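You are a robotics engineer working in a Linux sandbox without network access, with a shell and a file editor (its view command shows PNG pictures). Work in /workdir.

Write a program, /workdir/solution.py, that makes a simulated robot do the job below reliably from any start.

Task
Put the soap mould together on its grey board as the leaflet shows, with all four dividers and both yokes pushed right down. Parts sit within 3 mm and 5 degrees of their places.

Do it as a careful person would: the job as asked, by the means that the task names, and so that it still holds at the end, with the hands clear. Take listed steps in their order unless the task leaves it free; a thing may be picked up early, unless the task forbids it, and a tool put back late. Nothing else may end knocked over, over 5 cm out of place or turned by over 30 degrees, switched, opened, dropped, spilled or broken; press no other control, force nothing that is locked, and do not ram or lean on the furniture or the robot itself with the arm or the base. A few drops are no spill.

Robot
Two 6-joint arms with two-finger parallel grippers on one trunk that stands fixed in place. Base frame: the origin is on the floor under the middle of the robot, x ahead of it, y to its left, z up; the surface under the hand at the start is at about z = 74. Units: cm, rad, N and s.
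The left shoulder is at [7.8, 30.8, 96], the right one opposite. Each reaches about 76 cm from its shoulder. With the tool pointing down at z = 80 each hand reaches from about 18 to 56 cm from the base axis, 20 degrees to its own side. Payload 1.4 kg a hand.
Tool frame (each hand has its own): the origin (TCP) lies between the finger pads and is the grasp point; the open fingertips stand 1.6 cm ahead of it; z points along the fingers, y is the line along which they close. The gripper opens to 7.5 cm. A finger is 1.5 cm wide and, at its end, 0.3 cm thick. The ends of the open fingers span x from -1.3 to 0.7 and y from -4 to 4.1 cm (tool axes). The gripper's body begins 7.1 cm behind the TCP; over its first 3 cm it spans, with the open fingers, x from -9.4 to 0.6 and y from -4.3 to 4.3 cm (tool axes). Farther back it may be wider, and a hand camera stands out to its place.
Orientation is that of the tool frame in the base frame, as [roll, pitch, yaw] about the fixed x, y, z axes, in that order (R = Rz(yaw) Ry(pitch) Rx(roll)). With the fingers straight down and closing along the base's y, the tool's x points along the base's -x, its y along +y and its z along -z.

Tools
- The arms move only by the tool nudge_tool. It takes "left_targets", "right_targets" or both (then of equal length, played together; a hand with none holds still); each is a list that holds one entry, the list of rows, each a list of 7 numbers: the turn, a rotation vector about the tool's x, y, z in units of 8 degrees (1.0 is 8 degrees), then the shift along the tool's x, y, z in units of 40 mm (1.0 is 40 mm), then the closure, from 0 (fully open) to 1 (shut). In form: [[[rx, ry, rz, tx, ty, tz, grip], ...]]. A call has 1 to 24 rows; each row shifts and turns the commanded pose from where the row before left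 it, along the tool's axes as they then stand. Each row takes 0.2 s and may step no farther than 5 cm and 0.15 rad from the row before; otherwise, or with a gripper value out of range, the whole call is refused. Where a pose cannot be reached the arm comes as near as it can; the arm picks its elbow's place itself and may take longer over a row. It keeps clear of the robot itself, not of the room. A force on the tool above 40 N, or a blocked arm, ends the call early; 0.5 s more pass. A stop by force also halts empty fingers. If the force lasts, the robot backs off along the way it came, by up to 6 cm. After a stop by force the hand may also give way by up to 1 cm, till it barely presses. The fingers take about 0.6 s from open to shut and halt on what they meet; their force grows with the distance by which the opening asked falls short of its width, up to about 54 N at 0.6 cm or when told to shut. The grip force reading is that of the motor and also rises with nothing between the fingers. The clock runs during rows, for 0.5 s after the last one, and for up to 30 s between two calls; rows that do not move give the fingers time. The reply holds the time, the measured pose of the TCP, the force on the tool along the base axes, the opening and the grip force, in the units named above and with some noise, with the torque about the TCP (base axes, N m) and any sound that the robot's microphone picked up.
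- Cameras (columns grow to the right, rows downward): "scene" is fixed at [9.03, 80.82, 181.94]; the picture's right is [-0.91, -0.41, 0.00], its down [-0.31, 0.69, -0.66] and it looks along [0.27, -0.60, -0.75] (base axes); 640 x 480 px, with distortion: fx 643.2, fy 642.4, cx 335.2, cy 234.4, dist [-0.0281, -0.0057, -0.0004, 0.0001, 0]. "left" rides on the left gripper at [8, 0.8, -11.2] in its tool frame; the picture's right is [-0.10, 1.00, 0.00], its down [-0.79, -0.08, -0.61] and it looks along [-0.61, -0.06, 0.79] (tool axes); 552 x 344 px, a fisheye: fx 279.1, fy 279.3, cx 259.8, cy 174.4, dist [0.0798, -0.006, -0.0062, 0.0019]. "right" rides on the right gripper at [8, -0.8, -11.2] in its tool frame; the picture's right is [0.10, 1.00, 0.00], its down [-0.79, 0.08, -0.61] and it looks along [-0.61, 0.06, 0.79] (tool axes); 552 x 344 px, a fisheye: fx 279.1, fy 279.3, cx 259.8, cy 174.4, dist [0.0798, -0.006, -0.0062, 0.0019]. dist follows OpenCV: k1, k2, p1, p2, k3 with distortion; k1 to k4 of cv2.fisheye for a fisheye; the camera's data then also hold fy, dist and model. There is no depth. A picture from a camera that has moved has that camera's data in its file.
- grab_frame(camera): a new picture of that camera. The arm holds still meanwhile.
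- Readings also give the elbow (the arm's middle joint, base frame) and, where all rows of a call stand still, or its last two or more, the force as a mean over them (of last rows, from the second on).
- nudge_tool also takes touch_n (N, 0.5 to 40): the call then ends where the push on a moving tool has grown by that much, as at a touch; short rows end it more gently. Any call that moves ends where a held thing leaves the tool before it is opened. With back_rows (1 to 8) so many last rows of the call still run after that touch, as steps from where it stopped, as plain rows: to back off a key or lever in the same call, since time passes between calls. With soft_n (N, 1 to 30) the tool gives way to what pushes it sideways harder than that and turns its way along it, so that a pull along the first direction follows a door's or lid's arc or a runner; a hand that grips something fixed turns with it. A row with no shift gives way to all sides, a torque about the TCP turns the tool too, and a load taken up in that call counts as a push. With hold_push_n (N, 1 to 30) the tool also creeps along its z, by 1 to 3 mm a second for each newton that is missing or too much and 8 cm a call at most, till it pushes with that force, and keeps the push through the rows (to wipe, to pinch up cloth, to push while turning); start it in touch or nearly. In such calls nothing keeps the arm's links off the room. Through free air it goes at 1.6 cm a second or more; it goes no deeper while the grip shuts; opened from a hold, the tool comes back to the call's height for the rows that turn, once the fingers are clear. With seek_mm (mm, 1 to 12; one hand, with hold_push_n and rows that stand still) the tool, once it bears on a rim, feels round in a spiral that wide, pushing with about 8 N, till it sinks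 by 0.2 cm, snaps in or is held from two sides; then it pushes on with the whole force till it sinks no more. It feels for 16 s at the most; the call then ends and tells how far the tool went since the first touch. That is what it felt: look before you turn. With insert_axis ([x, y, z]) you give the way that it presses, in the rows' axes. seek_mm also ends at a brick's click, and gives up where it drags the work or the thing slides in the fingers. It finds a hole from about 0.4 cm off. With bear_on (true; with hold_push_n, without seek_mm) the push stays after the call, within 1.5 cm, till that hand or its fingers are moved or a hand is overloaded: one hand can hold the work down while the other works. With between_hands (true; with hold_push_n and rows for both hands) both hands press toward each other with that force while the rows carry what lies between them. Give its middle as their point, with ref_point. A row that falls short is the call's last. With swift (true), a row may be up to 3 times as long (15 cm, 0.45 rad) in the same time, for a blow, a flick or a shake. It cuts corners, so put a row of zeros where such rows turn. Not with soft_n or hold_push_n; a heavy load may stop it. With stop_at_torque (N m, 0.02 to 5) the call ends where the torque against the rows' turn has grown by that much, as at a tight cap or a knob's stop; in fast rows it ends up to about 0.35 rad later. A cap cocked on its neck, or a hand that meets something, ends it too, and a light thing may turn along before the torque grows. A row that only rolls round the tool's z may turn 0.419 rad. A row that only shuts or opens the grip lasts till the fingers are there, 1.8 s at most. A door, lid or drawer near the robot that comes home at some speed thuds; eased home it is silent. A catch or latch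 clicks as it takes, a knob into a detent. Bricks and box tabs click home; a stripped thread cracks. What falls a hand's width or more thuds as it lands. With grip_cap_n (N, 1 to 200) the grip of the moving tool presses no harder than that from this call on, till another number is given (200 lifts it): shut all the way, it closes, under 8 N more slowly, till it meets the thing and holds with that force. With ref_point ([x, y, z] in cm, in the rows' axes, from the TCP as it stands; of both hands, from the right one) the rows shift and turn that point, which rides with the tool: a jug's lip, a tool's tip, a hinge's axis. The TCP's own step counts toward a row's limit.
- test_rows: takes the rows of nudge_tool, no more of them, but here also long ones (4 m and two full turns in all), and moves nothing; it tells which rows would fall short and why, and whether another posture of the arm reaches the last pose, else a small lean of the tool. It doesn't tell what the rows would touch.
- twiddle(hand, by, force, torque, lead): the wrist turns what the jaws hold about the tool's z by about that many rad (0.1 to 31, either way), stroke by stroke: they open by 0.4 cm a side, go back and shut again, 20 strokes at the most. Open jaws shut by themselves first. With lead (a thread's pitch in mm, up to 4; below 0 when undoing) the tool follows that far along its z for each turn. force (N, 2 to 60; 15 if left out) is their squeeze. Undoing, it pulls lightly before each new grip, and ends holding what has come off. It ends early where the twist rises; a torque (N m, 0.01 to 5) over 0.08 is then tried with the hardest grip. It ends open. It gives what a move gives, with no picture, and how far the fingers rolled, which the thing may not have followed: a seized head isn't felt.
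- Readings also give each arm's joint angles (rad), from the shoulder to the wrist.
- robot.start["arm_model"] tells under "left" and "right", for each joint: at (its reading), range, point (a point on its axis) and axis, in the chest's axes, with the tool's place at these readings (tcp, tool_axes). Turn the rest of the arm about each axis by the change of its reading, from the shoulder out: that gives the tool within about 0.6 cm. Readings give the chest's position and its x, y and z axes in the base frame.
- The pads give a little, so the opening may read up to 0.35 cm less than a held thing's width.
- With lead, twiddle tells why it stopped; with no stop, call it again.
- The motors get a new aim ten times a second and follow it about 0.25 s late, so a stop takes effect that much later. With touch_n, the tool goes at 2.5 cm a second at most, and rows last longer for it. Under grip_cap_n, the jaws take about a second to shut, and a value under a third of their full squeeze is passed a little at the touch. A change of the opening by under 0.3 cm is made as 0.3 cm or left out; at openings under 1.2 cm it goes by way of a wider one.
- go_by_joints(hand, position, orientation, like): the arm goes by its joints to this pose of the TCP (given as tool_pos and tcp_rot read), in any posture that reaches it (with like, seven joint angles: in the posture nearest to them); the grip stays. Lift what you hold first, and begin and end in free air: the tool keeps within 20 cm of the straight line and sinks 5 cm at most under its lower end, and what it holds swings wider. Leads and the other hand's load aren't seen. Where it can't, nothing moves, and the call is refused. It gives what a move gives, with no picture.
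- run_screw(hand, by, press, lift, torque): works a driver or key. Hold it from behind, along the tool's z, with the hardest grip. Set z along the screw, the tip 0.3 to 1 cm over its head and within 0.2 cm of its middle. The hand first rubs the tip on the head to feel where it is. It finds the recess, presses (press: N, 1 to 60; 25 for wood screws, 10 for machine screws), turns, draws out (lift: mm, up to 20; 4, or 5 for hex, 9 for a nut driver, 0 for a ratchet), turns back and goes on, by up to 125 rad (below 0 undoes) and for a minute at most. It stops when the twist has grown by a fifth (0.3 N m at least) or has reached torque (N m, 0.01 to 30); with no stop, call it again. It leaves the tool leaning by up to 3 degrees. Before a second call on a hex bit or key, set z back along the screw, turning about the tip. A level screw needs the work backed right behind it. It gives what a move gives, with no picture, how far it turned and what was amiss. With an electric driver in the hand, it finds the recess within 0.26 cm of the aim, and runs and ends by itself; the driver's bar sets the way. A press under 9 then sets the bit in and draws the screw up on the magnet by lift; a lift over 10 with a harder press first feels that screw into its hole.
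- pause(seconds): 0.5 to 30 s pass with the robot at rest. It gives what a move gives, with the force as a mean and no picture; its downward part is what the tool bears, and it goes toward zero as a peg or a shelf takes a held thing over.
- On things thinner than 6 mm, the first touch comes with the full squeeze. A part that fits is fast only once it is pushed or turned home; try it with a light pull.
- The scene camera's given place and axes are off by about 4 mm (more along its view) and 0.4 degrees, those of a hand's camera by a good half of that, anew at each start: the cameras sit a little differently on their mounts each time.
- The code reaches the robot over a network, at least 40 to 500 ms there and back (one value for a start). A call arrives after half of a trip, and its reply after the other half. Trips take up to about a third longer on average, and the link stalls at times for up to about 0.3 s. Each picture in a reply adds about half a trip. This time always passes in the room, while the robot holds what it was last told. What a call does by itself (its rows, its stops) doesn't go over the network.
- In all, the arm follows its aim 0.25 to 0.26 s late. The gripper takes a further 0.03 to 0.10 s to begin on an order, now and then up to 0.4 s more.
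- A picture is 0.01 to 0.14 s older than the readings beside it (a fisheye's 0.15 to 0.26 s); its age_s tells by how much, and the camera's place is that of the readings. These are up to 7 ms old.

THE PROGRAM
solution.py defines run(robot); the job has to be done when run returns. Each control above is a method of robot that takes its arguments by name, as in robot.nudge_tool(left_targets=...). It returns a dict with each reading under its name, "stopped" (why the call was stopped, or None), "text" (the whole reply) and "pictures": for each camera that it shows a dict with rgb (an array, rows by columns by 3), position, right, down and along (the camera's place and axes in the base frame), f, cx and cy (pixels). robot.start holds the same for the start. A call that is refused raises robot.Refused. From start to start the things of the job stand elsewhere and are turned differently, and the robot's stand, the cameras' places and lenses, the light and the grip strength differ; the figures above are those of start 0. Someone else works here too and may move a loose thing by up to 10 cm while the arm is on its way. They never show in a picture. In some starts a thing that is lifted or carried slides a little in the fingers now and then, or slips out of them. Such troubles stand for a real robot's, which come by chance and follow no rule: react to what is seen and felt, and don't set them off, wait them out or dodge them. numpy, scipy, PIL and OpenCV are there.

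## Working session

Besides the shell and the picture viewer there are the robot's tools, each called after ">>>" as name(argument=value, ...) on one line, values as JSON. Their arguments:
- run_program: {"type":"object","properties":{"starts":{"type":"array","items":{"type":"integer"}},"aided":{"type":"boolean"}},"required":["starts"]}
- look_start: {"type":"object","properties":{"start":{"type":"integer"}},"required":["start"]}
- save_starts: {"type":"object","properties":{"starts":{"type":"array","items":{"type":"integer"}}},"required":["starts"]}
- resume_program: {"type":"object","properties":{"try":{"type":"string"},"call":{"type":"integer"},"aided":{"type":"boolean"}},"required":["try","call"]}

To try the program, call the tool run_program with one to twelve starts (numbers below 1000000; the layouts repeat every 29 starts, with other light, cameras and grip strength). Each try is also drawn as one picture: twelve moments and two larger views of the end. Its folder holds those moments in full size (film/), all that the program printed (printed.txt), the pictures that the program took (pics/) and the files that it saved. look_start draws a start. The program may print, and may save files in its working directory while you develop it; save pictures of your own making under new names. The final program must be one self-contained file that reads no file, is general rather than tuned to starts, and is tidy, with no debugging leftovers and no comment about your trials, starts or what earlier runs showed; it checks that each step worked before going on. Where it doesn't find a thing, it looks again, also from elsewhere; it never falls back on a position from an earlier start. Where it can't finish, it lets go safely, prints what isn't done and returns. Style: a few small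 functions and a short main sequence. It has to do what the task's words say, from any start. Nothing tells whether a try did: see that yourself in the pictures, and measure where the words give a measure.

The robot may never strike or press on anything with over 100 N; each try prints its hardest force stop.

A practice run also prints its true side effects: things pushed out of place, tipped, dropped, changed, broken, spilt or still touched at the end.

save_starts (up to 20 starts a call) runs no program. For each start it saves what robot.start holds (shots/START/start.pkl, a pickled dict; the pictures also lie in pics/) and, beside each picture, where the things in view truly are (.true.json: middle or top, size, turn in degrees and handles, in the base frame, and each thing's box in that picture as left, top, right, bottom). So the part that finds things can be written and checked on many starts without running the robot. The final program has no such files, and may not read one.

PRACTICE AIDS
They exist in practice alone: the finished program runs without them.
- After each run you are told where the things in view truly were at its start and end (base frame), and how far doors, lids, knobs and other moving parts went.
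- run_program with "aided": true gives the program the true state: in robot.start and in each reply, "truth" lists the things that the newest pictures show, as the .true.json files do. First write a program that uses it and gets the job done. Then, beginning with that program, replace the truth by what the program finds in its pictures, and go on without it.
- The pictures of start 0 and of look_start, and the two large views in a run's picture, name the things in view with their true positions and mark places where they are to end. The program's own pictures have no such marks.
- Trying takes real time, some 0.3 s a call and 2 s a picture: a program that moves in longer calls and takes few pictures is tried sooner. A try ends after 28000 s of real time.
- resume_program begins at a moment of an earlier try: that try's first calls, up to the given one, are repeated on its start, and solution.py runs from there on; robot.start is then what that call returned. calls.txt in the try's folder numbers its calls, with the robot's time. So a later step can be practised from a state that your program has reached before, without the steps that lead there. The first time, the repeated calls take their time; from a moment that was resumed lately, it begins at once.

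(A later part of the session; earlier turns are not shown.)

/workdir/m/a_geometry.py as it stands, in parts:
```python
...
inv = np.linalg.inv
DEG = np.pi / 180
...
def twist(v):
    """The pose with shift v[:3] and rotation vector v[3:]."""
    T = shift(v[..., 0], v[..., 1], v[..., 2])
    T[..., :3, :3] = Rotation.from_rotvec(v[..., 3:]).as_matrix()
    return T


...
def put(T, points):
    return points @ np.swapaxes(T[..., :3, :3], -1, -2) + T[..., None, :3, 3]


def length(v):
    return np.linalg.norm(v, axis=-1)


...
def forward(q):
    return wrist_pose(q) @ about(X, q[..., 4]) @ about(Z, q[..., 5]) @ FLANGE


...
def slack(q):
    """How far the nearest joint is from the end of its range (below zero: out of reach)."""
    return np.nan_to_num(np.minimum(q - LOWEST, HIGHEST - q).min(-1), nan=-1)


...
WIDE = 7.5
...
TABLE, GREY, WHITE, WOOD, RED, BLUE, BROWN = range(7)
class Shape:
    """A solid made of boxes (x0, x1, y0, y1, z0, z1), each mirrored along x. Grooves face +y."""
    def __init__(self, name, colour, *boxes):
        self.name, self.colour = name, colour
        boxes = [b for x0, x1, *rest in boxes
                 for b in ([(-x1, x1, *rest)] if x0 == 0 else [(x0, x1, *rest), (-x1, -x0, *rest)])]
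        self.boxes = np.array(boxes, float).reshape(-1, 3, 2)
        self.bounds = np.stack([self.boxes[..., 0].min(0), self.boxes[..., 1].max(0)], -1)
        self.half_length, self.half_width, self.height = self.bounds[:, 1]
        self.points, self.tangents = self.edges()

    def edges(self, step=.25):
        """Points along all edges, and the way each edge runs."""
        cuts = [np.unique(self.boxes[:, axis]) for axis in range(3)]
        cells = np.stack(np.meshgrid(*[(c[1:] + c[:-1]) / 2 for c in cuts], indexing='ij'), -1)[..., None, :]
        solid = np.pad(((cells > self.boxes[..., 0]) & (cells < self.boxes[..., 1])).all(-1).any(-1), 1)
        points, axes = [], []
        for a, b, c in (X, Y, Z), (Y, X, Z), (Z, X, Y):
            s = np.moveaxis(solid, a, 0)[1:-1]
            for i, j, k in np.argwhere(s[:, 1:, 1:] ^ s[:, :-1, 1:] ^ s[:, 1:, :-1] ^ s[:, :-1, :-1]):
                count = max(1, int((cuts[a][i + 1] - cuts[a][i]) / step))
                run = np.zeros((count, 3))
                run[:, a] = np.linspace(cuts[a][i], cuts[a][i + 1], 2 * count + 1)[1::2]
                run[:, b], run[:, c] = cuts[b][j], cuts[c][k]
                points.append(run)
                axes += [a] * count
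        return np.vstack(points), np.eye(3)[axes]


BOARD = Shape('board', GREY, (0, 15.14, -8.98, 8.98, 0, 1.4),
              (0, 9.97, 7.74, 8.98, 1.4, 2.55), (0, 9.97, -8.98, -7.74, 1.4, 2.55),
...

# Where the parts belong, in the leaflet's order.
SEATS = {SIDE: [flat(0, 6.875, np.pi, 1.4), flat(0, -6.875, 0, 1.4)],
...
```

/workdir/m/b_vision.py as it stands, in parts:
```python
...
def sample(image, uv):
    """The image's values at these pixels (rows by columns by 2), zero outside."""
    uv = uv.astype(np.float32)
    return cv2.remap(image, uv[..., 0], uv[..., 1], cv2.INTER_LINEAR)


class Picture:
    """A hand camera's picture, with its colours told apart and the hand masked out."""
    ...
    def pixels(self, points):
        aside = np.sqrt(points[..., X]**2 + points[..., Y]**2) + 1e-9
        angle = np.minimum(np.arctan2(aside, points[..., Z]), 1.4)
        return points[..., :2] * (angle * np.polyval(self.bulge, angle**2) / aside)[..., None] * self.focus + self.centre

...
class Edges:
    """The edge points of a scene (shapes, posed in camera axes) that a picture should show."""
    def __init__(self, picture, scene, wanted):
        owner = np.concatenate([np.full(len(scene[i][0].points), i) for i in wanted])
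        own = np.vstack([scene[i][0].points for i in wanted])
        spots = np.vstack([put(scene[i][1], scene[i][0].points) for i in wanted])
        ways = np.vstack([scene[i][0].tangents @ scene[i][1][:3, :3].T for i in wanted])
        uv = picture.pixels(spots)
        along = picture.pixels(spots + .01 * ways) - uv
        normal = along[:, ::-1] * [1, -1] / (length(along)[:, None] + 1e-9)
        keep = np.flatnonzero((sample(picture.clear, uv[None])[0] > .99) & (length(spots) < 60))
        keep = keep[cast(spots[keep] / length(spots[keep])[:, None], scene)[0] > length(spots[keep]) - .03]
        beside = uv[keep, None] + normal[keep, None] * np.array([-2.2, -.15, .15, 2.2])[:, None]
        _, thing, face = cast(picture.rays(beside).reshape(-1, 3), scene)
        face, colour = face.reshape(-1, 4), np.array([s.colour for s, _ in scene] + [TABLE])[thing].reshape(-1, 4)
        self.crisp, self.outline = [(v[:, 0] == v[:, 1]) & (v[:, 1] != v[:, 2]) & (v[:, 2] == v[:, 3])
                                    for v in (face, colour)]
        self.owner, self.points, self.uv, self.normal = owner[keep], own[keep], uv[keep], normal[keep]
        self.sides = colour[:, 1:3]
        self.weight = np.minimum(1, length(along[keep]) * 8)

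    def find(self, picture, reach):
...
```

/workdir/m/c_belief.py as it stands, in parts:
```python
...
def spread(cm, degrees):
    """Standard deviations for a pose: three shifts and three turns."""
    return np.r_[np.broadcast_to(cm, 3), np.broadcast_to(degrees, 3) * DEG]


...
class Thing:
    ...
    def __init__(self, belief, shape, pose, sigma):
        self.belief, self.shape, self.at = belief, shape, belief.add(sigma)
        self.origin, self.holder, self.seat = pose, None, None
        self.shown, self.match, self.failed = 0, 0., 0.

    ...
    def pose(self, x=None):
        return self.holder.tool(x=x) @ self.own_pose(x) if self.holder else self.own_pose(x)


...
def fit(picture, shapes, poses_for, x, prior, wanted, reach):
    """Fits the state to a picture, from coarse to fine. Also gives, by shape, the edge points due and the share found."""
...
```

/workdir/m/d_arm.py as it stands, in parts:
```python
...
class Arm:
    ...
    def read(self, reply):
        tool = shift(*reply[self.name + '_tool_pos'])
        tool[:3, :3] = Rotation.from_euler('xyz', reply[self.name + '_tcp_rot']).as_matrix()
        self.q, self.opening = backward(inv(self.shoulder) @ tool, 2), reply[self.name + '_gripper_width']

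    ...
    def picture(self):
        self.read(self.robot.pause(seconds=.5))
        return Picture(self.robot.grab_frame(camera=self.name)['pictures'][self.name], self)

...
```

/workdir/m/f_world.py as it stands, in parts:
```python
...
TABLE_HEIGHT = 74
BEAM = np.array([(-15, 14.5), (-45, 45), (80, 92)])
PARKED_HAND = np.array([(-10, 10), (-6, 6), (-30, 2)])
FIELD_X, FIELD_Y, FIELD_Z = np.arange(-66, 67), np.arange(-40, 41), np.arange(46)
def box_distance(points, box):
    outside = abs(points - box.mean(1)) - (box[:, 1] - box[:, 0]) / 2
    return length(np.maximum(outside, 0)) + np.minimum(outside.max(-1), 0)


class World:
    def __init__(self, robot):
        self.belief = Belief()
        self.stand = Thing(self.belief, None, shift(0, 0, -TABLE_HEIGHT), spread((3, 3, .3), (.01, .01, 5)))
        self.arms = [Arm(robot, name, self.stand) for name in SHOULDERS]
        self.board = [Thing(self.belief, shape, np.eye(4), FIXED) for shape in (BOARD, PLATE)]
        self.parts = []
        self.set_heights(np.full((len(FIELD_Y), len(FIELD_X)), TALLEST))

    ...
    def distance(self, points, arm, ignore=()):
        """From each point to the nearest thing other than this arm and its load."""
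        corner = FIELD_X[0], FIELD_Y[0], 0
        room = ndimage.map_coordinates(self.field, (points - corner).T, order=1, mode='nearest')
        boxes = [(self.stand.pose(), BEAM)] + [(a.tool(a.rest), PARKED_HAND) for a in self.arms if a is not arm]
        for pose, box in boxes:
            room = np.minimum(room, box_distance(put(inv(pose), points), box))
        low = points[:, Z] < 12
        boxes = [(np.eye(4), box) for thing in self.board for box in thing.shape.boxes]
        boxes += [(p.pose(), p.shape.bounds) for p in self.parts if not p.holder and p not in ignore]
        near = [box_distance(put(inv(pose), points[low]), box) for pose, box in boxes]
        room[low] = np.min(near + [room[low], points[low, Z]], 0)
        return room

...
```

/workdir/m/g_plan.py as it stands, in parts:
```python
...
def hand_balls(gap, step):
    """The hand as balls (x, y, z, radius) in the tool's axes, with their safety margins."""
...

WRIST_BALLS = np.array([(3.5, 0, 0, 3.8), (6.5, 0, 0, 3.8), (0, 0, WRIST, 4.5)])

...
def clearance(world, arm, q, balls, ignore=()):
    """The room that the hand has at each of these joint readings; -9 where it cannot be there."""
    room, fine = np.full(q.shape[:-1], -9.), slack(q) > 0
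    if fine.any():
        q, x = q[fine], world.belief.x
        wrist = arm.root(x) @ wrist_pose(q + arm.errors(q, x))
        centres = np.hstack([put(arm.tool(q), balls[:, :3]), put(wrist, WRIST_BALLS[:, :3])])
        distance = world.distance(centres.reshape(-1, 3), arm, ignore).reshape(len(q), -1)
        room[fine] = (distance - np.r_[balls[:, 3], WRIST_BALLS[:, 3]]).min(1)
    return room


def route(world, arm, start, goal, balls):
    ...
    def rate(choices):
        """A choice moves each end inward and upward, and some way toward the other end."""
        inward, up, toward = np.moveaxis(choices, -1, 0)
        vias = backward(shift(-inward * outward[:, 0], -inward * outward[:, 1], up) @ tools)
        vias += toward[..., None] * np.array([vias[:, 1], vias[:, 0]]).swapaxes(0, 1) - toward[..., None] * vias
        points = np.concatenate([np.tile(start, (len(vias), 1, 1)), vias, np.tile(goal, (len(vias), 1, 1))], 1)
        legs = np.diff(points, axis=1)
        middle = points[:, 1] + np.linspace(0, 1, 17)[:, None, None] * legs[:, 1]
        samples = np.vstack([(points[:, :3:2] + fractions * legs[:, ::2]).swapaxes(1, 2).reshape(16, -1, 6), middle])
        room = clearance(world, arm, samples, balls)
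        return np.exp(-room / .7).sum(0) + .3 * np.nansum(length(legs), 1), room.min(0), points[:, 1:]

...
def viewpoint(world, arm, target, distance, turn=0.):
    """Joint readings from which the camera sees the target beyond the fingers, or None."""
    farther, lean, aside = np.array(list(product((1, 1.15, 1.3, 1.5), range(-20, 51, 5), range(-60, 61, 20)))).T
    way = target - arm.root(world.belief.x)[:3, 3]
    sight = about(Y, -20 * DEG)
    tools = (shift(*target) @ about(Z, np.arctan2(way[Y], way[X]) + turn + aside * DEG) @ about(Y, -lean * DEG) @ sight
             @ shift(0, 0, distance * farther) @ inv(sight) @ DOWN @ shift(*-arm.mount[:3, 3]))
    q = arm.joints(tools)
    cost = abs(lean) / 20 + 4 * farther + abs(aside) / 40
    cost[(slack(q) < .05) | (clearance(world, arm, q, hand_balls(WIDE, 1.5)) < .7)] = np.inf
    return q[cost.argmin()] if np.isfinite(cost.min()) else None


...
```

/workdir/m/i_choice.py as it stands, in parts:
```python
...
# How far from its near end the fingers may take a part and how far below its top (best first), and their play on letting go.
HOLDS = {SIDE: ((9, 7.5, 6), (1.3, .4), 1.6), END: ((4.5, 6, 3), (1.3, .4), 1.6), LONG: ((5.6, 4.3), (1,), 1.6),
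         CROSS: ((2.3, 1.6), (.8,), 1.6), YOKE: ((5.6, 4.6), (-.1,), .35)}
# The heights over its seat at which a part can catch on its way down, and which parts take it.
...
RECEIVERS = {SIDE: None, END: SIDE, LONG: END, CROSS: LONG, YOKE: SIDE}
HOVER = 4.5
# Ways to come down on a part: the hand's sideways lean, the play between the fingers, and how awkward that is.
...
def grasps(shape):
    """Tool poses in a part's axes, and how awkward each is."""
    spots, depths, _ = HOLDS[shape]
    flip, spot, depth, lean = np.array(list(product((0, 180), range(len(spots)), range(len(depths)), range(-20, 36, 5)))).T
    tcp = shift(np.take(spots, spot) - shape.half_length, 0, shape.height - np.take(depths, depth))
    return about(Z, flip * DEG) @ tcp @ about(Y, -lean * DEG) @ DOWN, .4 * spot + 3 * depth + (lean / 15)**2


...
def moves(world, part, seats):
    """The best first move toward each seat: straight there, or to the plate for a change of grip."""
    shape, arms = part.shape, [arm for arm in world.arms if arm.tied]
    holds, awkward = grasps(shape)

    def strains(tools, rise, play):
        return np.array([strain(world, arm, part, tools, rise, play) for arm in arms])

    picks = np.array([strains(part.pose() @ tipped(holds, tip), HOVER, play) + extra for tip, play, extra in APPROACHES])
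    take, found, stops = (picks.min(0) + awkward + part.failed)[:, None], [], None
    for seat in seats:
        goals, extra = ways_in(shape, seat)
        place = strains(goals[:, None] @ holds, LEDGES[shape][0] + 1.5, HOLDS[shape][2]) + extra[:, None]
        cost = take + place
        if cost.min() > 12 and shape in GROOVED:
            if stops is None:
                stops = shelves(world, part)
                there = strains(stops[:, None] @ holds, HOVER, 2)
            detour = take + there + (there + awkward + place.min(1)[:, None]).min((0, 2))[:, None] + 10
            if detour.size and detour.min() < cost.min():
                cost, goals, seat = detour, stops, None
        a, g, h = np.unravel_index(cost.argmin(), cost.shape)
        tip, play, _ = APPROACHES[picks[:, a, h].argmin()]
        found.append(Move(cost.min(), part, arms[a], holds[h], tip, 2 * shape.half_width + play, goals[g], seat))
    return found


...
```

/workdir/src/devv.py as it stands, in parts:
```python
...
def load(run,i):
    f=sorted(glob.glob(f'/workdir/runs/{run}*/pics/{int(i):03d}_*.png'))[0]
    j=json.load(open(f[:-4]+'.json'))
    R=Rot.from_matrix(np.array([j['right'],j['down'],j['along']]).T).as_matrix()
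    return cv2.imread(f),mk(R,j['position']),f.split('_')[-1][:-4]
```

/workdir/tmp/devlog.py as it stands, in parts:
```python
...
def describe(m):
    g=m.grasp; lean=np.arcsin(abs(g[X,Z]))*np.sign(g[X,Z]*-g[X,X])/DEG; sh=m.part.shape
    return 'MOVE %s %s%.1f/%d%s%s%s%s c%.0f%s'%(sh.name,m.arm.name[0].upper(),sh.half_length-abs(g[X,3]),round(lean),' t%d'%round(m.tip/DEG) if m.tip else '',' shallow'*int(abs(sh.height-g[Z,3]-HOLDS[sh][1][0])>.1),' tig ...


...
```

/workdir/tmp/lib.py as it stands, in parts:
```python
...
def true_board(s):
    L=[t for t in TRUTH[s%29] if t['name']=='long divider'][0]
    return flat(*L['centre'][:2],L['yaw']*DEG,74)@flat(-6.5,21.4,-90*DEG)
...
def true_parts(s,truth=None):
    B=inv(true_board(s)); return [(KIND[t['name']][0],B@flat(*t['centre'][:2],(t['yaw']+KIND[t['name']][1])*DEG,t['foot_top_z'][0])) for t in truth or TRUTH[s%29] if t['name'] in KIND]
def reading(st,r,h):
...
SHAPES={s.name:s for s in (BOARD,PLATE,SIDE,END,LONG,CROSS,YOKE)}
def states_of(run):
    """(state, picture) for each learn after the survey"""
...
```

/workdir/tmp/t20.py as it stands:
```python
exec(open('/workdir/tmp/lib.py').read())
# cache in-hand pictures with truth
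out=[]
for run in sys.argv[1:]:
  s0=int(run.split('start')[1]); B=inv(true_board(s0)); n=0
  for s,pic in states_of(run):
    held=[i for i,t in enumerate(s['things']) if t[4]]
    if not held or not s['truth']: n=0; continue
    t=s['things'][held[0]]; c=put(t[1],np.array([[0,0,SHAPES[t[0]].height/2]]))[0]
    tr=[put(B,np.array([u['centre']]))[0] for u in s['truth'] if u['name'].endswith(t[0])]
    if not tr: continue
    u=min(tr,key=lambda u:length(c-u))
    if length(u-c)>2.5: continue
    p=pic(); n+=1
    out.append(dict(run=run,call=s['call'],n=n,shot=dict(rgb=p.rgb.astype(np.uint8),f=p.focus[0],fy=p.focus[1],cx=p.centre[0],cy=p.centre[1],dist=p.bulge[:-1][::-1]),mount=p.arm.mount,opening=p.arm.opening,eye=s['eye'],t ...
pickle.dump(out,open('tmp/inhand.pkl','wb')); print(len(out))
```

```bash
cd /workdir; python3 - <<'E'
import re
f='m/a_geometry.py'; s=open(f).read()
a=s.index("BOARD = Shape("); b=s.index("# Where the parts belong")
s=s[:a]+'''BOARD = Shape('board', GREY, (0, 15.15, -9, 9, 0, 1.4), (0, 10, 7.75, 9, 1.4, 2.57), (0, 10, -9, -7.75, 1.4, 2.57),
              (14.12, 15.15, 5.82, 9, 1.4, 2.57), (14.12, 15.15, -9, -5.82, 1.4, 2.57))
PLATE = Shape('plate', WHITE, (0, 9, -6, 6, 1.4, 2.2))
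SIDE = Shape('side', WOOD, (0, 9, -.8, .8, 0, 5.5), (0, 11.33, -.8, .2, 0, 5.5), (10.55, 11.33, -.8, .8, 0, 5.5),
             (11.33, 14, -.8, .8, 0, 4.5), (13.08, 14, -.8, .8, 0, 5.5))
END = Shape('end', WOOD, (0, 6.55, -.7, .3, 0, 5.5), (.275, 6.55, -.7, .7, 0, 5.5))
LONG = Shape('long divider', WHITE, (0, 9.4, -.2, .2, 0, 2.22), (.275, 4.225, -.2, .2, 0, 4.5), (4.775, 9.4, -.2, .2, 0, 4.5))
CROSS = Shape('cross divider', BLUE, (0, 5.95, -.2, .2, 2.28, 4.5), (.275, 5.95, -.2, .2, 0, 4.5))
YOKE = Shape('yoke', RED, (0, 9.2, -.8, .8, 1.2, 3), (0, 5.98, -.8, .8, 0, 3), (7.75, 9.2, -.8, .8, 0, 3))

'''+s[b:]
s=s.replace("count = max(1, int((cuts[a][i + 1] - cuts[a][i]) / step))","count = max(1, round((cuts[a][i + 1] - cuts[a][i]) / step))")
open(f,'w').write(s)
E
cat > tmp/t22.py <<'E'
exec(open('/workdir/tmp/lib.py').read())
from types import SimpleNamespace as NS
D=pickle.load(open('tmp/inhand.pkl','rb'))
SLIDES=np.array([(x,0,z,0,p*DEG,0) for x in np.arange(-6,7)*.12 for z in np.arange(-2,14)*.12 for p in np.arange(-12,13)])
def spot_slide(picture,scene,h,eye):
    edges=Edges(picture,scene,[h]); pts,(nx,ny)=edges.points[edges.crisp],edges.normal[edges.crisp].T
    own=inv(eye)  # tool in camera
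    tool=inv(picture.arm.mount); held=inv(tool)@scene[h][1]
    uv=picture.pixels(put(tool@twist(SLIDES)@held,pts))
    sm=cv2.GaussianBlur(picture.rgb,(0,0),.8)
    gx,gy=cv2.Scharr(sm,-1,1,0)/16,cv2.Scharr(sm,-1,0,1)/16
    xx,yy,xy=(gx*gx).sum(-1),(gy*gy).sum(-1),(gx*gy).sum(-1)
    T=np.stack([xx,yy,xy],-1); T=T/(cv2.dilate(xx+yy,np.ones((5,5)))+10**2)[...,None]
    s=(sample(T,uv)*np.stack([nx*nx,ny*ny,2*nx*ny],-1)).sum(-1)
    across=abs(ny)>.7
    w=np.where(across,1/max(across.sum(),4),.5/max((~across).sum(),8))
    return s@w-.02*((SLIDES/spread(.6,6))**2).sum(1),across.sum(),(~across).sum()
zero=np.flatnonzero(length(SLIDES)<1e-6)[0]; prev=None
for e in D:
    p=Picture(e['shot'],NS(q=0,mount=e['mount'],opening=e['opening'])); p.pose=e['eye']; h=e['held']; name=e['things'][h][0]
    scene=[(SHAPES[t[0]],inv(e['eye'])@t[1]) for t in e['things']]; now=scene[h][1]
    if e['n']>1: scene[h]=(scene[h][0],prev)
    prev=now
    s,a,b=spot_slide(p,scene,h,e['eye']); i=s.argmax()
    if s[i]-s[zero]>.12: print(e['run'][4:],e['call'],e['n'],name,a,b,'%.2f %.2f'%(s[zero],s[i]),SLIDES[i][[0,2,4]]/(1,1,DEG))
E
time python3 tmp/t22.py
```

```text
start14 59 3 side 16 55 0.81 0.93 [0.   0.12 0.  ]
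start14 165 6 end 3 13 0.78 0.93 [0.24 0.   1.  ]
start14 211 8 end 6 7 1.04 1.18 [-0.12  0.12 -1.  ]
start14 226 2 long divider 4 72 0.63 0.80 [ 0.   -0.12  0.  ]Traceback (most recent call last):
  File "/workdir/tmp/t22.py", line 24, in <module>
    s,a,b=spot_slide(p,scene,h,e['eye']); i=s.argmax()
          ~~~~~~~~~~^^^^^^^^^^^^^^^^^^^^
  File "/workdir/tmp/t22.py", line 14, in spot_slide
    s=(sample(T,uv)*np.stack([nx*nx,ny*ny,2*nx*ny],-1)).sum(-1)
       ~~~~~~^^^^^^
  File "/workdir/m/b_vision.py", line 19, in sample
    return cv2.remap(image, uv[..., 0], uv[..., 1], cv2.INTER_LINEAR)
           ~~~~~~~~~^^^^^^^^^^^^^^^^^^^^^^^^^^^^^^^^^^^^^^^^^^^^^^^^^
cv2.error: OpenCV(4.12.0) /io/opencv/modules/imgproc/src/imgwarp.cpp:1703: error: (-215:Assertion failed) !_map1.empty() in function 'remap'


real	0m3.648s
user	0m3.702s
sys	0m0.178s
```

```bash
cd /workdir; sed -i 's/^    own=inv(eye).*/    if len(pts)<4: return np.zeros(len(SLIDES)),0,0/' tmp/t22.py; time python3 tmp/t22.py
```

```text
start14 59 3 side 16 55 0.81 0.93 [0.   0.12 0.  ]
start14 165 6 end 3 13 0.78 0.93 [0.24 0.   1.  ]
start14 211 8 end 6 7 1.04 1.18 [-0.12  0.12 -1.  ]
start14 226 2 long divider 4 72 0.63 0.80 [ 0.   -0.12  0.  ]
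start14 413 2 yoke 12 31 0.50 0.62 [ 0.    0.24 -1.  ]
start14 477 2 yoke 12 54 0.53 0.71 [ 0.    0.12 -1.  ]
start14 482 3 yoke 12 54 0.59 0.71 [ 0.  0. -1.]
start11 49 1 side 16 50 0.86 1.01 [-0.12  0.24 -1.  ]
start11 53 2 side 16 50 0.74 0.90 [0.24 0.84 6.  ]
start11 60 3 side 16 44 0.80 0.93 [0.24 0.6  5.  ]
start11 66 4 side 16 47 0.79 0.92 [0.12 0.48 3.  ]
start11 69 5 side 16 46 0.78 0.92 [0.12 0.24 2.  ]
start11 99 4 side 6 49 0.65 0.93 [0.24 0.48 7.  ]
start11 103 5 side 6 43 0.61 0.88 [0.24 0.48 7.  ]
start11 106 6 side 6 53 0.62 0.88 [ 0.  0. -1.]
start11 109 7 side 6 66 0.61 0.88 [0.24 0.72 8.  ]
start11 114 8 side 6 48 0.70 0.93 [ 0.  0. -1.]
start11 119 9 side 6 54 0.67 0.90 [ 0.  0. -1.]
start11 122 10 side 6 67 0.63 0.91 [0.24 0.72 8.  ]
start11 128 11 side 6 50 0.27 0.89 [0.  0.6 7. ]
start11 131 12 side 6 64 0.29 0.83 [-0.12  0.48  3.  ]
start11 135 13 side 18 54 0.46 0.74 [-0.24 -0.12 -5.  ]
start11 138 14 side 19 56 0.43 0.71 [-0.24 -0.12 -5.  ]
start11 141 15 side 19 74 0.41 0.72 [-0.24 -0.24 -5.  ]
start11 148 16 side 19 51 0.46 0.74 [-0.24 -0.24 -5.  ]
start11 155 17 side 18 55 0.43 0.72 [-0.24 -0.24 -5.  ]
start11 161 18 side 19 52 0.44 0.73 [-0.24 -0.24 -5.  ]
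start11 168 19 side 19 58 0.42 0.69 [-0.24  0.   -4.  ]
start11 171 20 side 19 61 0.43 0.72 [-0.24 -0.24 -5.  ]
start11 175 21 side 19 51 0.44 0.71 [-0.24  0.   -4.  ]
start11 178 22 side 19 64 0.44 0.70 [-0.24 -0.12 -5.  ]
start11 186 23 side 19 52 0.48 0.73 [-0.24 -0.12 -5.  ]
start11 192 24 side 20 49 0.66 0.80 [0.   0.24 1.  ]
start11 195 25 side 20 63 0.60 0.72 [0.   0.24 1.  ]
start11 198 26 side 20 61 0.49 0.78 [0.   0.24 0.  ]
start11 217 2 end 3 54 0.49 0.88 [0.72 0.24 1.  ]
start11 224 3 end 2 77 0.34 0.66 [ 0.6  0.  -3. ]
start11 231 4 end 6 60 0.54 1.12 [0.6  0.24 0.  ]
start11 234 5 end 6 71 0.56 1.07 [0.6  0.36 2.  ]
start11 237 6 end 6 52 0.68 1.16 [ 0.6   0.24 -2.  ]
start11 240 7 end 6 66 0.63 1.13 [ 0.6   0.24 -2.  ]
start11 263 2 end 12 31 0.46 0.96 [0.   0.36 4.  ]
start11 268 3 end 9 28 0.28 0.74 [-0.12  0.72  4.  ]
start11 272 4 end 6 30 0.24 0.78 [0.   0.48 5.  ]
start11 275 5 end 6 32 0.30 0.86 [-0.12  0.6   4.  ]
start11 279 6 end 11 31 0.33 0.71 [0.   0.12 3.  ]
start11 286 7 end 11 29 0.35 0.68 [-0.12  0.6   4.  ]
start11 292 8 end 12 50 0.42 0.72 [-0.12  0.48  3.  ]
start11 295 9 end 6 29 0.29 0.85 [-0.12  0.36  2.  ]
start11 301 10 end 11 30 0.50 0.78 [0.   0.48 4.  ]
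start11 315 13 end 6 11 0.88 1.12 [ 0.48  0.12 -1.  ]
start11 330 2 long divider 4 74 0.67 0.85 [ 0.   -0.24  0.  ]
start11 518 8 yoke 12 43 0.44 0.76 [ 0.6  -0.12 -4.  ]
start11 521 9 yoke 12 43 0.53 0.75 [ 0.6  -0.12 -4.  ]
start8 58 3 side 21 74 0.37 0.92 [ 0.    0.48 -2.  ]
start8 65 4 side 28 68 0.49 0.84 [ 0.   0.6 -1. ]
start8 72 5 side 27 77 0.54 0.95 [ 0.    0.36 -1.  ]
start8 79 6 side 24 68 0.36 0.83 [ 0.    0.24 -1.  ]
start8 82 7 side 29 78 0.56 0.86 [0.   0.36 0.  ]
start8 90 9 side 25 79 0.68 0.82 [-0.24  0.36 -3.  ]
start8 169 14 side 18 72 0.56 0.80 [-0.24 -0.12 -8.  ]
start8 200 2 end 12 36 0.37 0.86 [0. 0. 2.]
start8 207 3 end 10 29 0.47 0.74 [0.   0.36 3.  ]
start8 213 4 end 12 29 0.58 0.76 [-0.12  0.6   4.  ]
start8 217 5 end 12 29 0.59 0.78 [0.   0.12 1.  ]
start8 222 6 end 11 31 0.66 0.83 [0.   0.12 1.  ]
start8 241 1 end 8 23 0.98 1.14 [-0.12  0.36  0.  ]
start8 258 5 end 8 22 0.77 0.98 [-0.12  0.84  7.  ]
start8 284 2 long divider 4 78 0.64 0.94 [ 0.   -0.24  0.  ]
start8 293 4 long divider 4 71 0.38 0.77 [ 0.   -0.12 -3.  ]
start8 296 5 long divider 2 67 0.26 0.68 [ 0.  0. -3.]
start8 300 6 long divider 2 39 0.37 0.61 [ 0.  0. -3.]
start8 312 1 cross divider 4 39 0.48 0.74 [ 0.   -0.24  0.  ]
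start8 315 2 cross divider 4 38 0.38 0.69 [-0.12  0.12 -1.  ]
start8 381 1 cross divider 4 36 0.41 0.72 [-0.12 -0.12  1.  ]
start8 384 2 cross divider 4 33 0.32 0.74 [-0.24  0.12  1.  ]
start8 392 4 cross divider 2 37 0.51 0.73 [ 0.12  0.24 -1.  ]
start8 501 2 cross divider 1 33 0.38 0.56 [-0.12  0.6   2.  ]
start8 515 4 cross divider 2 31 0.38 0.71 [-0.12  0.36  5.  ]
start8 533 7 cross divider 2 30 0.41 0.75 [0.   0.36 2.  ]
start8 537 8 cross divider 2 30 0.43 0.72 [0.   0.24 3.  ]
start8 545 10 cross divider 2 30 0.47 0.71 [0.   0.36 4.  ]
start8 556 12 cross divider 2 31 0.56 0.74 [0.   0.12 1.  ]
start8 568 14 cross divider 2 29 0.53 0.75 [0.   0.24 1.  ]
start8 697 1 yoke 12 33 0.73 1.09 [-0.24  0.48  4.  ]
real	0m22.162s
user	0m23.873s
sys	0m0.408s
```

```bash
cd /workdir; cat > tmp/t23.py <<'E'
exec(open('/workdir/tmp/lib.py').read())
for run in sys.argv[1:]:
  s0=int(run.split('start')[1]); B=inv(true_board(s0)); first=None
  for s,pic in states_of(run):
    held=[t for t in s['things'] if t[4]]
    if not held or not s['truth']: first=None; continue
    t=held[0]; sh=SHAPES[t[0]]; c=put(t[1],np.array([[0,0,sh.height/2]]))[0]
    tr=[u for u in s['truth'] if u['name'].endswith(t[0])]
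    if not tr: continue
    u=min(tr,key=lambda u:length(c-put(B,np.array([u['centre']]))[0])); tc=put(B,np.array([u['centre']]))
    if length(tc[0]-c)>2.5: continue
    if first is None:
        print(); print(s0,t[0],s['arm'],end=': '); first=inv(s['eye'])@t[1]; last=np.array([0,0,0]); 
    ref=s['eye']@first; d=put(inv(ref),tc)[0]-(0,0,sh.height/2); span=u['foot_top_z'][1]-u['foot_top_z'][0]
    now=np.array([d[0]*10,d[2]*10,(span-sh.height)/(2*sh.half_length)/DEG])
    if abs(now[:2]-last[:2]).max()>1.9: print('[%d] x%.0f z%.0f tilt%.1f(ref %.1f est %.1f)'%(s['call'],*now,np.arcsin(ref[2,0])/DEG,np.arcsin(t[1][2,0])/DEG),end=' '); last=now
E
python3 tmp/t23.py 016_start14 016_start11 016_start8
```

```text
14 side left: [59] x-2 z-1 tilt0.2(ref 0.2 est -0.1) 
14 side left: 
14 end right: 
14 end right: 
14 long divider right: 
14 cross divider right: 
14 cross divider right: 
14 cross divider right: 
14 yoke left: [410] x1 z-3 tilt0.0(ref -0.5 est -0.5) [455] x1 z-1 tilt0.0(ref -0.2 est -0.0) 
14 yoke right: [486] x-1 z-2 tilt0.3(ref 0.4 est -0.2) 
11 side right: 
11 side left: [103] x2 z1 tilt0.8(ref 0.9 est 0.1) [128] x1 z-4 tilt3.3(ref 0.6 est 0.1) [198] x0 z-2 tilt0.0(ref 2.7 est 0.5) 
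11 end right: [240] x-1 z-2 tilt0.0(ref -0.7 est -0.3) 
11 end right: [263] x1 z-4 tilt4.4(ref 0.3 est 1.0) [268] x2 z-9 tilt7.9(ref -0.3 est 0.4) 
11 long divider right: 
11 cross divider right: 
11 cross divider right: 
11 cross divider right: 
11 yoke left: [485] x1 z-3 tilt0.9(ref 0.4 est 0.4) [509] x0 z-1 tilt0.0(ref 0.1 est -0.0) 
8 side left: [58] x-1 z-3 tilt0.6(ref 0.2 est -0.0) [93] x-1 z-0 tilt0.0(ref 1.6 est -0.2) 
8 side left: [105] x1 z-3 tilt0.0(ref 0.0 est 0.0) 
8 end right: [197] x-0 z-2 tilt0.0(ref -0.2 est -0.2) [200] x-0 z-4 tilt1.3(ref 1.3 est 0.5) 
8 end right: [244] x-0 z-2 tilt0.0(ref -0.4 est -1.0) 
8 long divider right: 
8 cross divider right: [346] x2 z-1 tilt0.5(ref 0.4 est 0.4) 
8 cross divider right: [384] x2 z0 tilt0.0(ref 0.2 est 0.6) 
8 cross divider right: [501] x0 z-4 tilt5.3(ref 0.0 est -0.2) 
8 yoke left: [600] x1 z-3 tilt0.6(ref 0.7 est 0.7) [636] x1 z-1 tilt0.3(ref -0.1 est 0.1) 
8 yoke right: [697] x-0 z-4 tilt4.0(ref -1.7 est -1.7) 
```

```bash
cd /workdir; python3 - <<'E'
f='m/a_geometry.py'; s=open(f).read()
s=s.replace("self.points, self.tangents = self.edges()","self.points, self.tangents = self.edges()\n        self.lines = np.unique(np.where(self.tangents, 99, self.points), axis=0, return_inverse=True)[1].ravel()")
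open(f,'w').write(s)
f='m/b_vision.py'; s=open(f).read()
s=s.replace("""        self.weight = np.minimum(1, length(along[keep]) * 8)
""","""        line = np.concatenate([scene[i][0].lines + 1000 * i for i in wanted])[keep]
        self.weight = np.minimum(1, length(along[keep]) * 8) * 4 / np.sqrt(np.bincount(line, self.crisp)[line] + 1)
""")
open(f,'w').write(s)
f='tmp/t20.py'; s=open(f).read()
s=s.replace("tr=[put(B,np.array([u['centre']]))[0] for u","tr=[np.r_[put(B,np.array([u['centre']]))[0],np.diff(u['foot_top_z'])] for u").replace("length(c-u))","length(c-u[:3]))").replace("length(u-c)","length(u[:3]-c)")
open(f,'w').write(s)
E
python3 tmp/t20.py 016_start14 016_start11 016_start8
cat > tmp/t22.py <<'E'
exec(open('/workdir/tmp/lib.py').read())
from types import SimpleNamespace as NS
D=pickle.load(open('tmp/inhand.pkl','rb'))
SLID=spread((.2,.01,.5),(.1,5,.1)); CREEP=spread((.01,.003,.01),(.02,.3,.02)); FIRST=spread((.1,.02,.1),(.2,1,.2))
SLIDES=np.array([(x,0,z,0,p*DEG,0) for x in np.arange(-4,5)*.1 for z in np.arange(-3,16)*.1 for p in np.arange(-14,14.1,.7)])
def spot_slide(picture,scene,h):
    edges=Edges(picture,scene,[h]); pts,(nx,ny)=edges.points[edges.crisp],edges.normal[edges.crisp].T
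    if len(pts)<4: return np.zeros(len(SLIDES))
    tool=inv(picture.arm.mount); held=inv(tool)@scene[h][1]
    uv=picture.pixels(put(tool@twist(SLIDES)@held,pts))
    sm=cv2.GaussianBlur(picture.rgb,(0,0),.8)
    gx,gy=cv2.Scharr(sm,-1,1,0)/16,cv2.Scharr(sm,-1,0,1)/16
    xx,yy,xy=(gx*gx).sum(-1),(gy*gy).sum(-1),(gx*gy).sum(-1)
    T=np.stack([xx,yy,xy],-1); T=T/(cv2.dilate(xx+yy,np.ones((5,5)))+K**2)[...,None]
    s=(sample(T,uv)*np.stack([nx*nx,ny*ny,2*nx*ny],-1)).sum(-1)
    across=abs(ny)>.7; w=edges.weight[edges.crisp]
    w=w*np.where(across,1/max(w[across].sum(),8),.5/max(w[~across].sum(),8))
    return s@w-.03*((SLIDES/SLID)**2).sum(1)
K=float(sys.argv[1]); TH=float(sys.argv[2])
zero=np.flatnonzero(length(SLIDES)<1e-6)[0]; E=[]
for e in D:
    p=Picture(e['shot'],NS(q=0,mount=e['mount'],opening=e['opening'])); p.pose=e['eye']; h=e['held']; name=e['things'][h][0]; sh=SHAPES[name]
    shapes=[SHAPES[t[0]] for t in e['things']]; base=np.array([inv(e['eye'])@t[1] for t in e['things']]); tool=inv(e['mount'])
    if e['n']==1: origin=inv(tool)@base[h]; x=np.zeros(6); P=np.diag(FIRST**2); print(); print(e['run'][9:],name[:5],end=': '); last=np.zeros(3)
    def poses_for(x):
        Q=np.broadcast_to(base.reshape(len(base),*[1]*(x.ndim-1),4,4),(len(base),*x.shape[:-1],4,4)).copy(); Q[h]=tool@twist(x)@origin; return Q
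    P=P+np.diag(CREEP**2)
    x1,H,due,m=fit(p,shapes,poses_for,x,(x,inv(P)),[h],6)
    s=spot_slide(p,list(zip(shapes,poses_for(x1))),h); i=s.argmax(); tag=''
    if s[i]-s[zero]>TH:
        P=P+np.diag(SLID**2); x1,H,due,m=fit(p,shapes,poses_for,x1+SLIDES[i],(x,inv(P)),[h],3); tag='*%.2f'%(s[i]-s[zero])
    x,P=x1,inv(H); W=e['eye']@poses_for(x)[h]
    d=put(inv(W),e['true'][None,:3])[0]-(0,0,sh.height/2); err=np.array([d[0]*10,-d[2]*10,(abs(np.arcsin(W[2,0]))-(e['true'][3]-sh.height)/2/sh.half_length)/DEG]); E.append(err)
    if tag or abs(err-last).max()>1.5: print('[%d%s] x%.0f z%.0f t%.1f'%(e['call'],tag,*err),end=' '); last=err
print(); print('rms',np.sqrt(np.mean(np.square(E),0)),np.mean(E,0))
E
time python3 tmp/t22.py 8 .22
```

```text
305

14 side: [73] x-2 z1 t0.5 [86] x-0 z-0 t0.3 
14 side: 
14 end: 
14 end: [177] x0 z2 t0.3 [187*0.24] x-1 z2 t-0.4 
14 long : 
14 cross: 
14 cross: 
14 cross: 
14 yoke: [410] x0 z3 t0.1 [423] x1 z1 t-0.3 
14 yoke: 
11 side: [69] x-2 z-0 t0.3 
11 side: [103] x2 z-1 t-0.0 [119] x0 z-0 t-0.2 [128*0.65] x1 z1 t-0.3 [198] x1 z-1 t0.1 
11 end: [231*0.24] x-0 z0 t-0.5 
11 end: [263*0.47] x-1 z2 t-0.4 [268*0.27] x-0 z5 t-2.4 
11 long : 
11 cross: 
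11 cross: 
11 cross: 
11 yoke: [485] x1 z3 t-0.4 [488] x-0 z1 t-0.2 [518*0.34] x-1 z-1 t0.0 
8 side: [58*0.45] x-1 z2 t1.1 [90] x-1 z0 t0.4 
8 side: [105] x0 z2 t0.4 [123] x2 z1 t0.3 [143] x0 z1 t0.1 [159] x2 z0 t0.0 [184] x1 z0 t0.1 
8 end: [197] x-1 z2 t0.0 [200*0.47] x0 z3 t-0.3 
8 end: [244] x0 z2 t0.1 [251*0.22] x1 z-1 t0.5 [258*0.40] x-1 z-6 t4.7 
8 long : [290] x1 z2 t0.0 
8 cross: 
8 cross: [384*0.26] x1 z-0 t0.8 [387] x-0 z-0 t-0.8 [392*0.27] x-0 z-1 t-0.4 
8 cross: [501*0.37] x0 z-0 t-2.3 [587] x-1 z-2 t-0.7 
8 yoke: [600] x1 z2 t0.3 [617] x1 z1 t0.2 
8 yoke: [697*0.29] x-1 z-1 t0.7 
rms [0.74 1.5  0.86] [ 0.09  0.45 -0.17]
real	0m30.722s
user	0m39.781s
sys	0m0.502s
```

```bash
cd /workdir; cp -r m tmp/m_016; python3 - <<'E'
def sub(f,*pairs):
    s=open('m/'+f).read()
    for a,b in pairs:
        assert s.count(a)==1,(f,a,s.count(a)); s=s.replace(a,b)
    open('m/'+f,'w').write(s)
sub('f_world.py',
("BEAM = np.array([(-15, 14.5), (-45, 45), (80, 92)])\n",
"""BODY = np.array([[(-15, 14.5), (-45, 45), (80, 85)], [(-15, 12), (-37, -23), (80, 100)], [(-15, 12), (23, 37), (80, 100)]])
GUARDED = np.array([(-15, 16.8), (-47, 47), (78, 86.3)])  # the robot keeps its open hands out of this box
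"""),
("boxes = [(self.stand.pose(), BEAM)] + [(a.tool(a.rest), PARKED_HAND) for a in self.arms if a is not arm]",
 "boxes = [(self.stand.pose(), box) for box in BODY]\n        boxes += [(a.tool(a.rest), PARKED_HAND) for a in self.arms if a is not arm]"),
("        self.parts = []\n","        self.parts, self.pictures, self.spots = [], [], []\n"))
sub('g_plan.py',
("WRIST_BALLS = ","OPEN_HAND = hand_balls(WIDE, 1.5)\nWRIST_BALLS = "),
("slack(q) > 0\n","slack(q) > -.02\n"),
("        room[fine] = (distance - np.r_[balls[:, 3], WRIST_BALLS[:, 3]]).min(1)\n",
"""        guard = box_distance(put(arm.shoulder @ forward(q), OPEN_HAND[:, :3]), GUARDED) - OPEN_HAND[:, 3]
        room[fine] = np.c_[distance - np.r_[balls[:, 3], WRIST_BALLS[:, 3]], 2 * guard].min(1)
"""),
("        return np.exp(-room / .7).sum(0) + .3 * np.nansum(length(legs), 1), room.min(0), points[:, 1:]",
 "        cost = np.exp(-room / .7).sum(0) + .3 * np.nansum(length(legs), 1) + .05 * up.sum(1)\n        return cost, room.min(0), points[:, 1:]"),
("clearance(world, arm, q, hand_balls(WIDE, 1.5))","clearance(world, arm, q, OPEN_HAND)"))
sub('c_belief.py',("self.shown, self.match, self.failed = 0, 0., 0.","self.shown, self.match, self.failures = 0, 0., []"))
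sub('i_choice.py',
("""HOLDS = {SIDE: ((9, 7.5, 6), (1.3, .4), 1.6), END: ((4.5, 6, 3), (1.3, .4), 1.6), LONG: ((5.6, 4.3), (1,), 1.6),
         CROSS: ((2.3, 1.6), (.8,), 1.6), YOKE: ((5.6, 4.6), (-.1,), .35)}""",
"""HOLDS = {SIDE: ((9, 7.5, 6), (2, 1.2, .4), 1.6), END: ((4.8, 3.3), (2.2, 1.3, .4), 1.6), LONG: ((5.6, 4.3), (1.2, .6), 1.2),
         CROSS: ((2.4, 1.7), (1.2, .6), 1.2), YOKE: ((6, 5), (.7, 0), .35)}"""),
("HOVER = 4.5","HOVER = 5"),
(".4 * spot + 3 * depth",".6 * spot + 2 * depth"),
("    take, found, stops = (picks.min(0) + awkward + part.failed)[:, None], [], None\n",
"""    for failure in part.failures:
        picks[:, arms.index(failure.arm)] += 5 * np.exp(-np.linalg.norm(holds - failure.grasp, axis=(1, 2)))
    take, found, stops = (picks.min(0) + awkward)[:, None], [], None
"""))
E
sed -i 's/abs(sh.height-g\[Z,3\]-HOLDS\[sh\]\[1\]\[0\])>.1)/abs(sh.height-g[Z,3]-HOLDS[sh][1][0])\/.6)/' tmp/devlog.py; cat tmp/t10.py | head -50
```

```text
exec(open('/workdir/tmp/lib.py').read())
import os
SH={s.name:s for s in SEATS}
def load_world(s):
    f=glob.glob(f'/workdir/runs/01[12]_start{s}/world.pkl') or [f'/workdir/tmp/world{s}.pkl']
    x,P,origin,H,parts=pickle.load(open(f[0],'rb'))[:5]
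    class R: start=pickle.load(open(f'/workdir/shots/{s}/start.pkl','rb'))
    w=World(R); n=len(w.belief.x); w.belief.x=x[:n].copy(); w.stand.origin=origin; w.set_heights(ndimage.grey_opening(H,2))
    for nm,T in parts: w.parts.append(Thing(w.belief,SH[nm],T,STANDING))
    for a in w.arms: a.tied=not(s in(6,23) and a.name=='left'); a.q=a.rest
    return w
def describe(m):
    g=m.grasp; lean=np.arcsin(abs(g[X,Z]))*np.sign(g[X,Z]*-g[X,X])/DEG; sh=m.part.shape
    return '%s%s%.1f/%d%s%s%s%s c%.0f%s'%(sh.name[0],m.arm.name[0].upper(),sh.half_length-abs(g[X,3]),round(lean),' t%d'%round(m.tip/DEG) if m.tip else '',' shallow'*int(abs(sh.height-g[Z,3]-HOLDS[sh][1][0])>.1),' tight'*int(m.gap-2*sh.half_width-abs(m.tip/DEG)/25<1.5),' in%d'%round(-m.goal[Y,Z]/DEG) if m.goal[Y,Z] else '',m.cost,'*' if m.seat is None else '')
if __name__=='__main__':
  for s in map(int,sys.argv[1:]):
    w=load_world(s); o=[]; t=time.time(); tp=true_parts(s); E=[]
    for p in w.parts:
        T=p.pose(); m=np.pi*(2 if p.shape in GROOVED else 1)
        E.append(min((length(T[:2,3]-U[:2,3]),abs((heading(T)-heading(U)+m/2)%m-m/2)/DEG) for kk,U in tp if kk is p.shape))
    for shape in SEATS:
        for k in range(8):
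            if all(p.seat is not None for p in w.parts if p.shape is shape): break
            try: m=next_move(w,shape)
            except Trouble as e: o.append(str(e)); break
            if shape not in (LONG,CROSS) or m.cost>3: o.append(describe(m))
            m.part.reset(m.goal if m.seat is None else m.seat,STANDING); m.part.seat=m.seat
    print(s,np.max(E,0).round(1),'|'.join(o),round(time.time()-t))
```

```bash
cd /workdir; cat > tmp/t24.py <<'E'
exec(open('/workdir/tmp/lib.py').read())
from collections import defaultdict
R=defaultdict(list)
for run in sys.argv[1:]:
    for s in pickle.load(open(f'runs/{run}/states.pkl','rb')):
        if any(t[4] for t in s['things']) or not s['ok']: 
            if not s['ok']: print(run,s['call'],'not ok',[(t[0][:4],int(t[2]),round(t[3],2)) for t in s['things'] if t[2]])
            continue
        for t in s['things']:
            if t[2]>12: R[t[0],t[5] is not None].append((round(float(t[3]),2),int(t[2]),run[9:],s['call']))
for k in R: print(k,len(R[k]),np.median([v[0] for v in R[k]]),sorted(R[k])[:4])
E
python3 tmp/t24.py 016_start14 016_start11 016_start8
```

```text
('board', False) 54 0.695 [(0.14, 14, '11', 209), (0.39, 311, '8', 688), (0.41, 128, '8', 692), (0.43, 149, '14', 469)]
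('plate', False) 40 0.955 [(0.0, 15, '8', 692), (0.0, 16, '14', 469), (0.21, 52, '8', 591), (0.38, 50, '8', 373)]
('side', False) 10 0.935 [(0.77, 145, '8', 43), (0.83, 35, '11', 76), (0.86, 210, '11', 44), (0.87, 146, '8', 100)]
('yoke', False) 47 0.94 [(0.62, 26, '11', 80), (0.72, 25, '11', 248), (0.73, 173, '14', 135), (0.74, 19, '11', 473)]
('side', True) 90 0.92 [(0.18, 33, '11', 348), (0.36, 95, '8', 192), (0.58, 185, '8', 100), (0.6, 172, '14', 93)]
('end', False) 15 0.94 [(0.59, 149, '11', 209), (0.72, 57, '8', 192), (0.85, 129, '8', 233), (0.88, 169, '11', 206)]
('long divider', False) 22 0.75 [(0.0, 14, '8', 273), (0.0, 17, '14', 90), (0.37, 98, '11', 209), (0.38, 24, '14', 93)]
('cross divider', False) 60 0.755 [(0.27, 133, '11', 209), (0.3, 155, '11', 209), (0.33, 155, '11', 209), (0.38, 47, '14', 304)]
('end', True) 58 0.745 [(0.02, 127, '8', 493), (0.02, 128, '8', 276), (0.03, 38, '14', 172), (0.03, 76, '8', 376)]
('long divider', True) 21 0.81 [(0.6, 148, '11', 438), (0.62, 162, '11', 382), (0.65, 126, '14', 398), (0.66, 154, '14', 304)]
('cross divider', True) 38 0.83 [(0.0, 59, '8', 692), (0.16, 142, '8', 688), (0.22, 103, '8', 688), (0.57, 54, '14', 398)]
('yoke', True) 7 0.9 [(0.03, 71, '8', 692), (0.6, 85, '14', 465), (0.75, 102, '8', 688), (0.9, 92, '11', 525)]
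```

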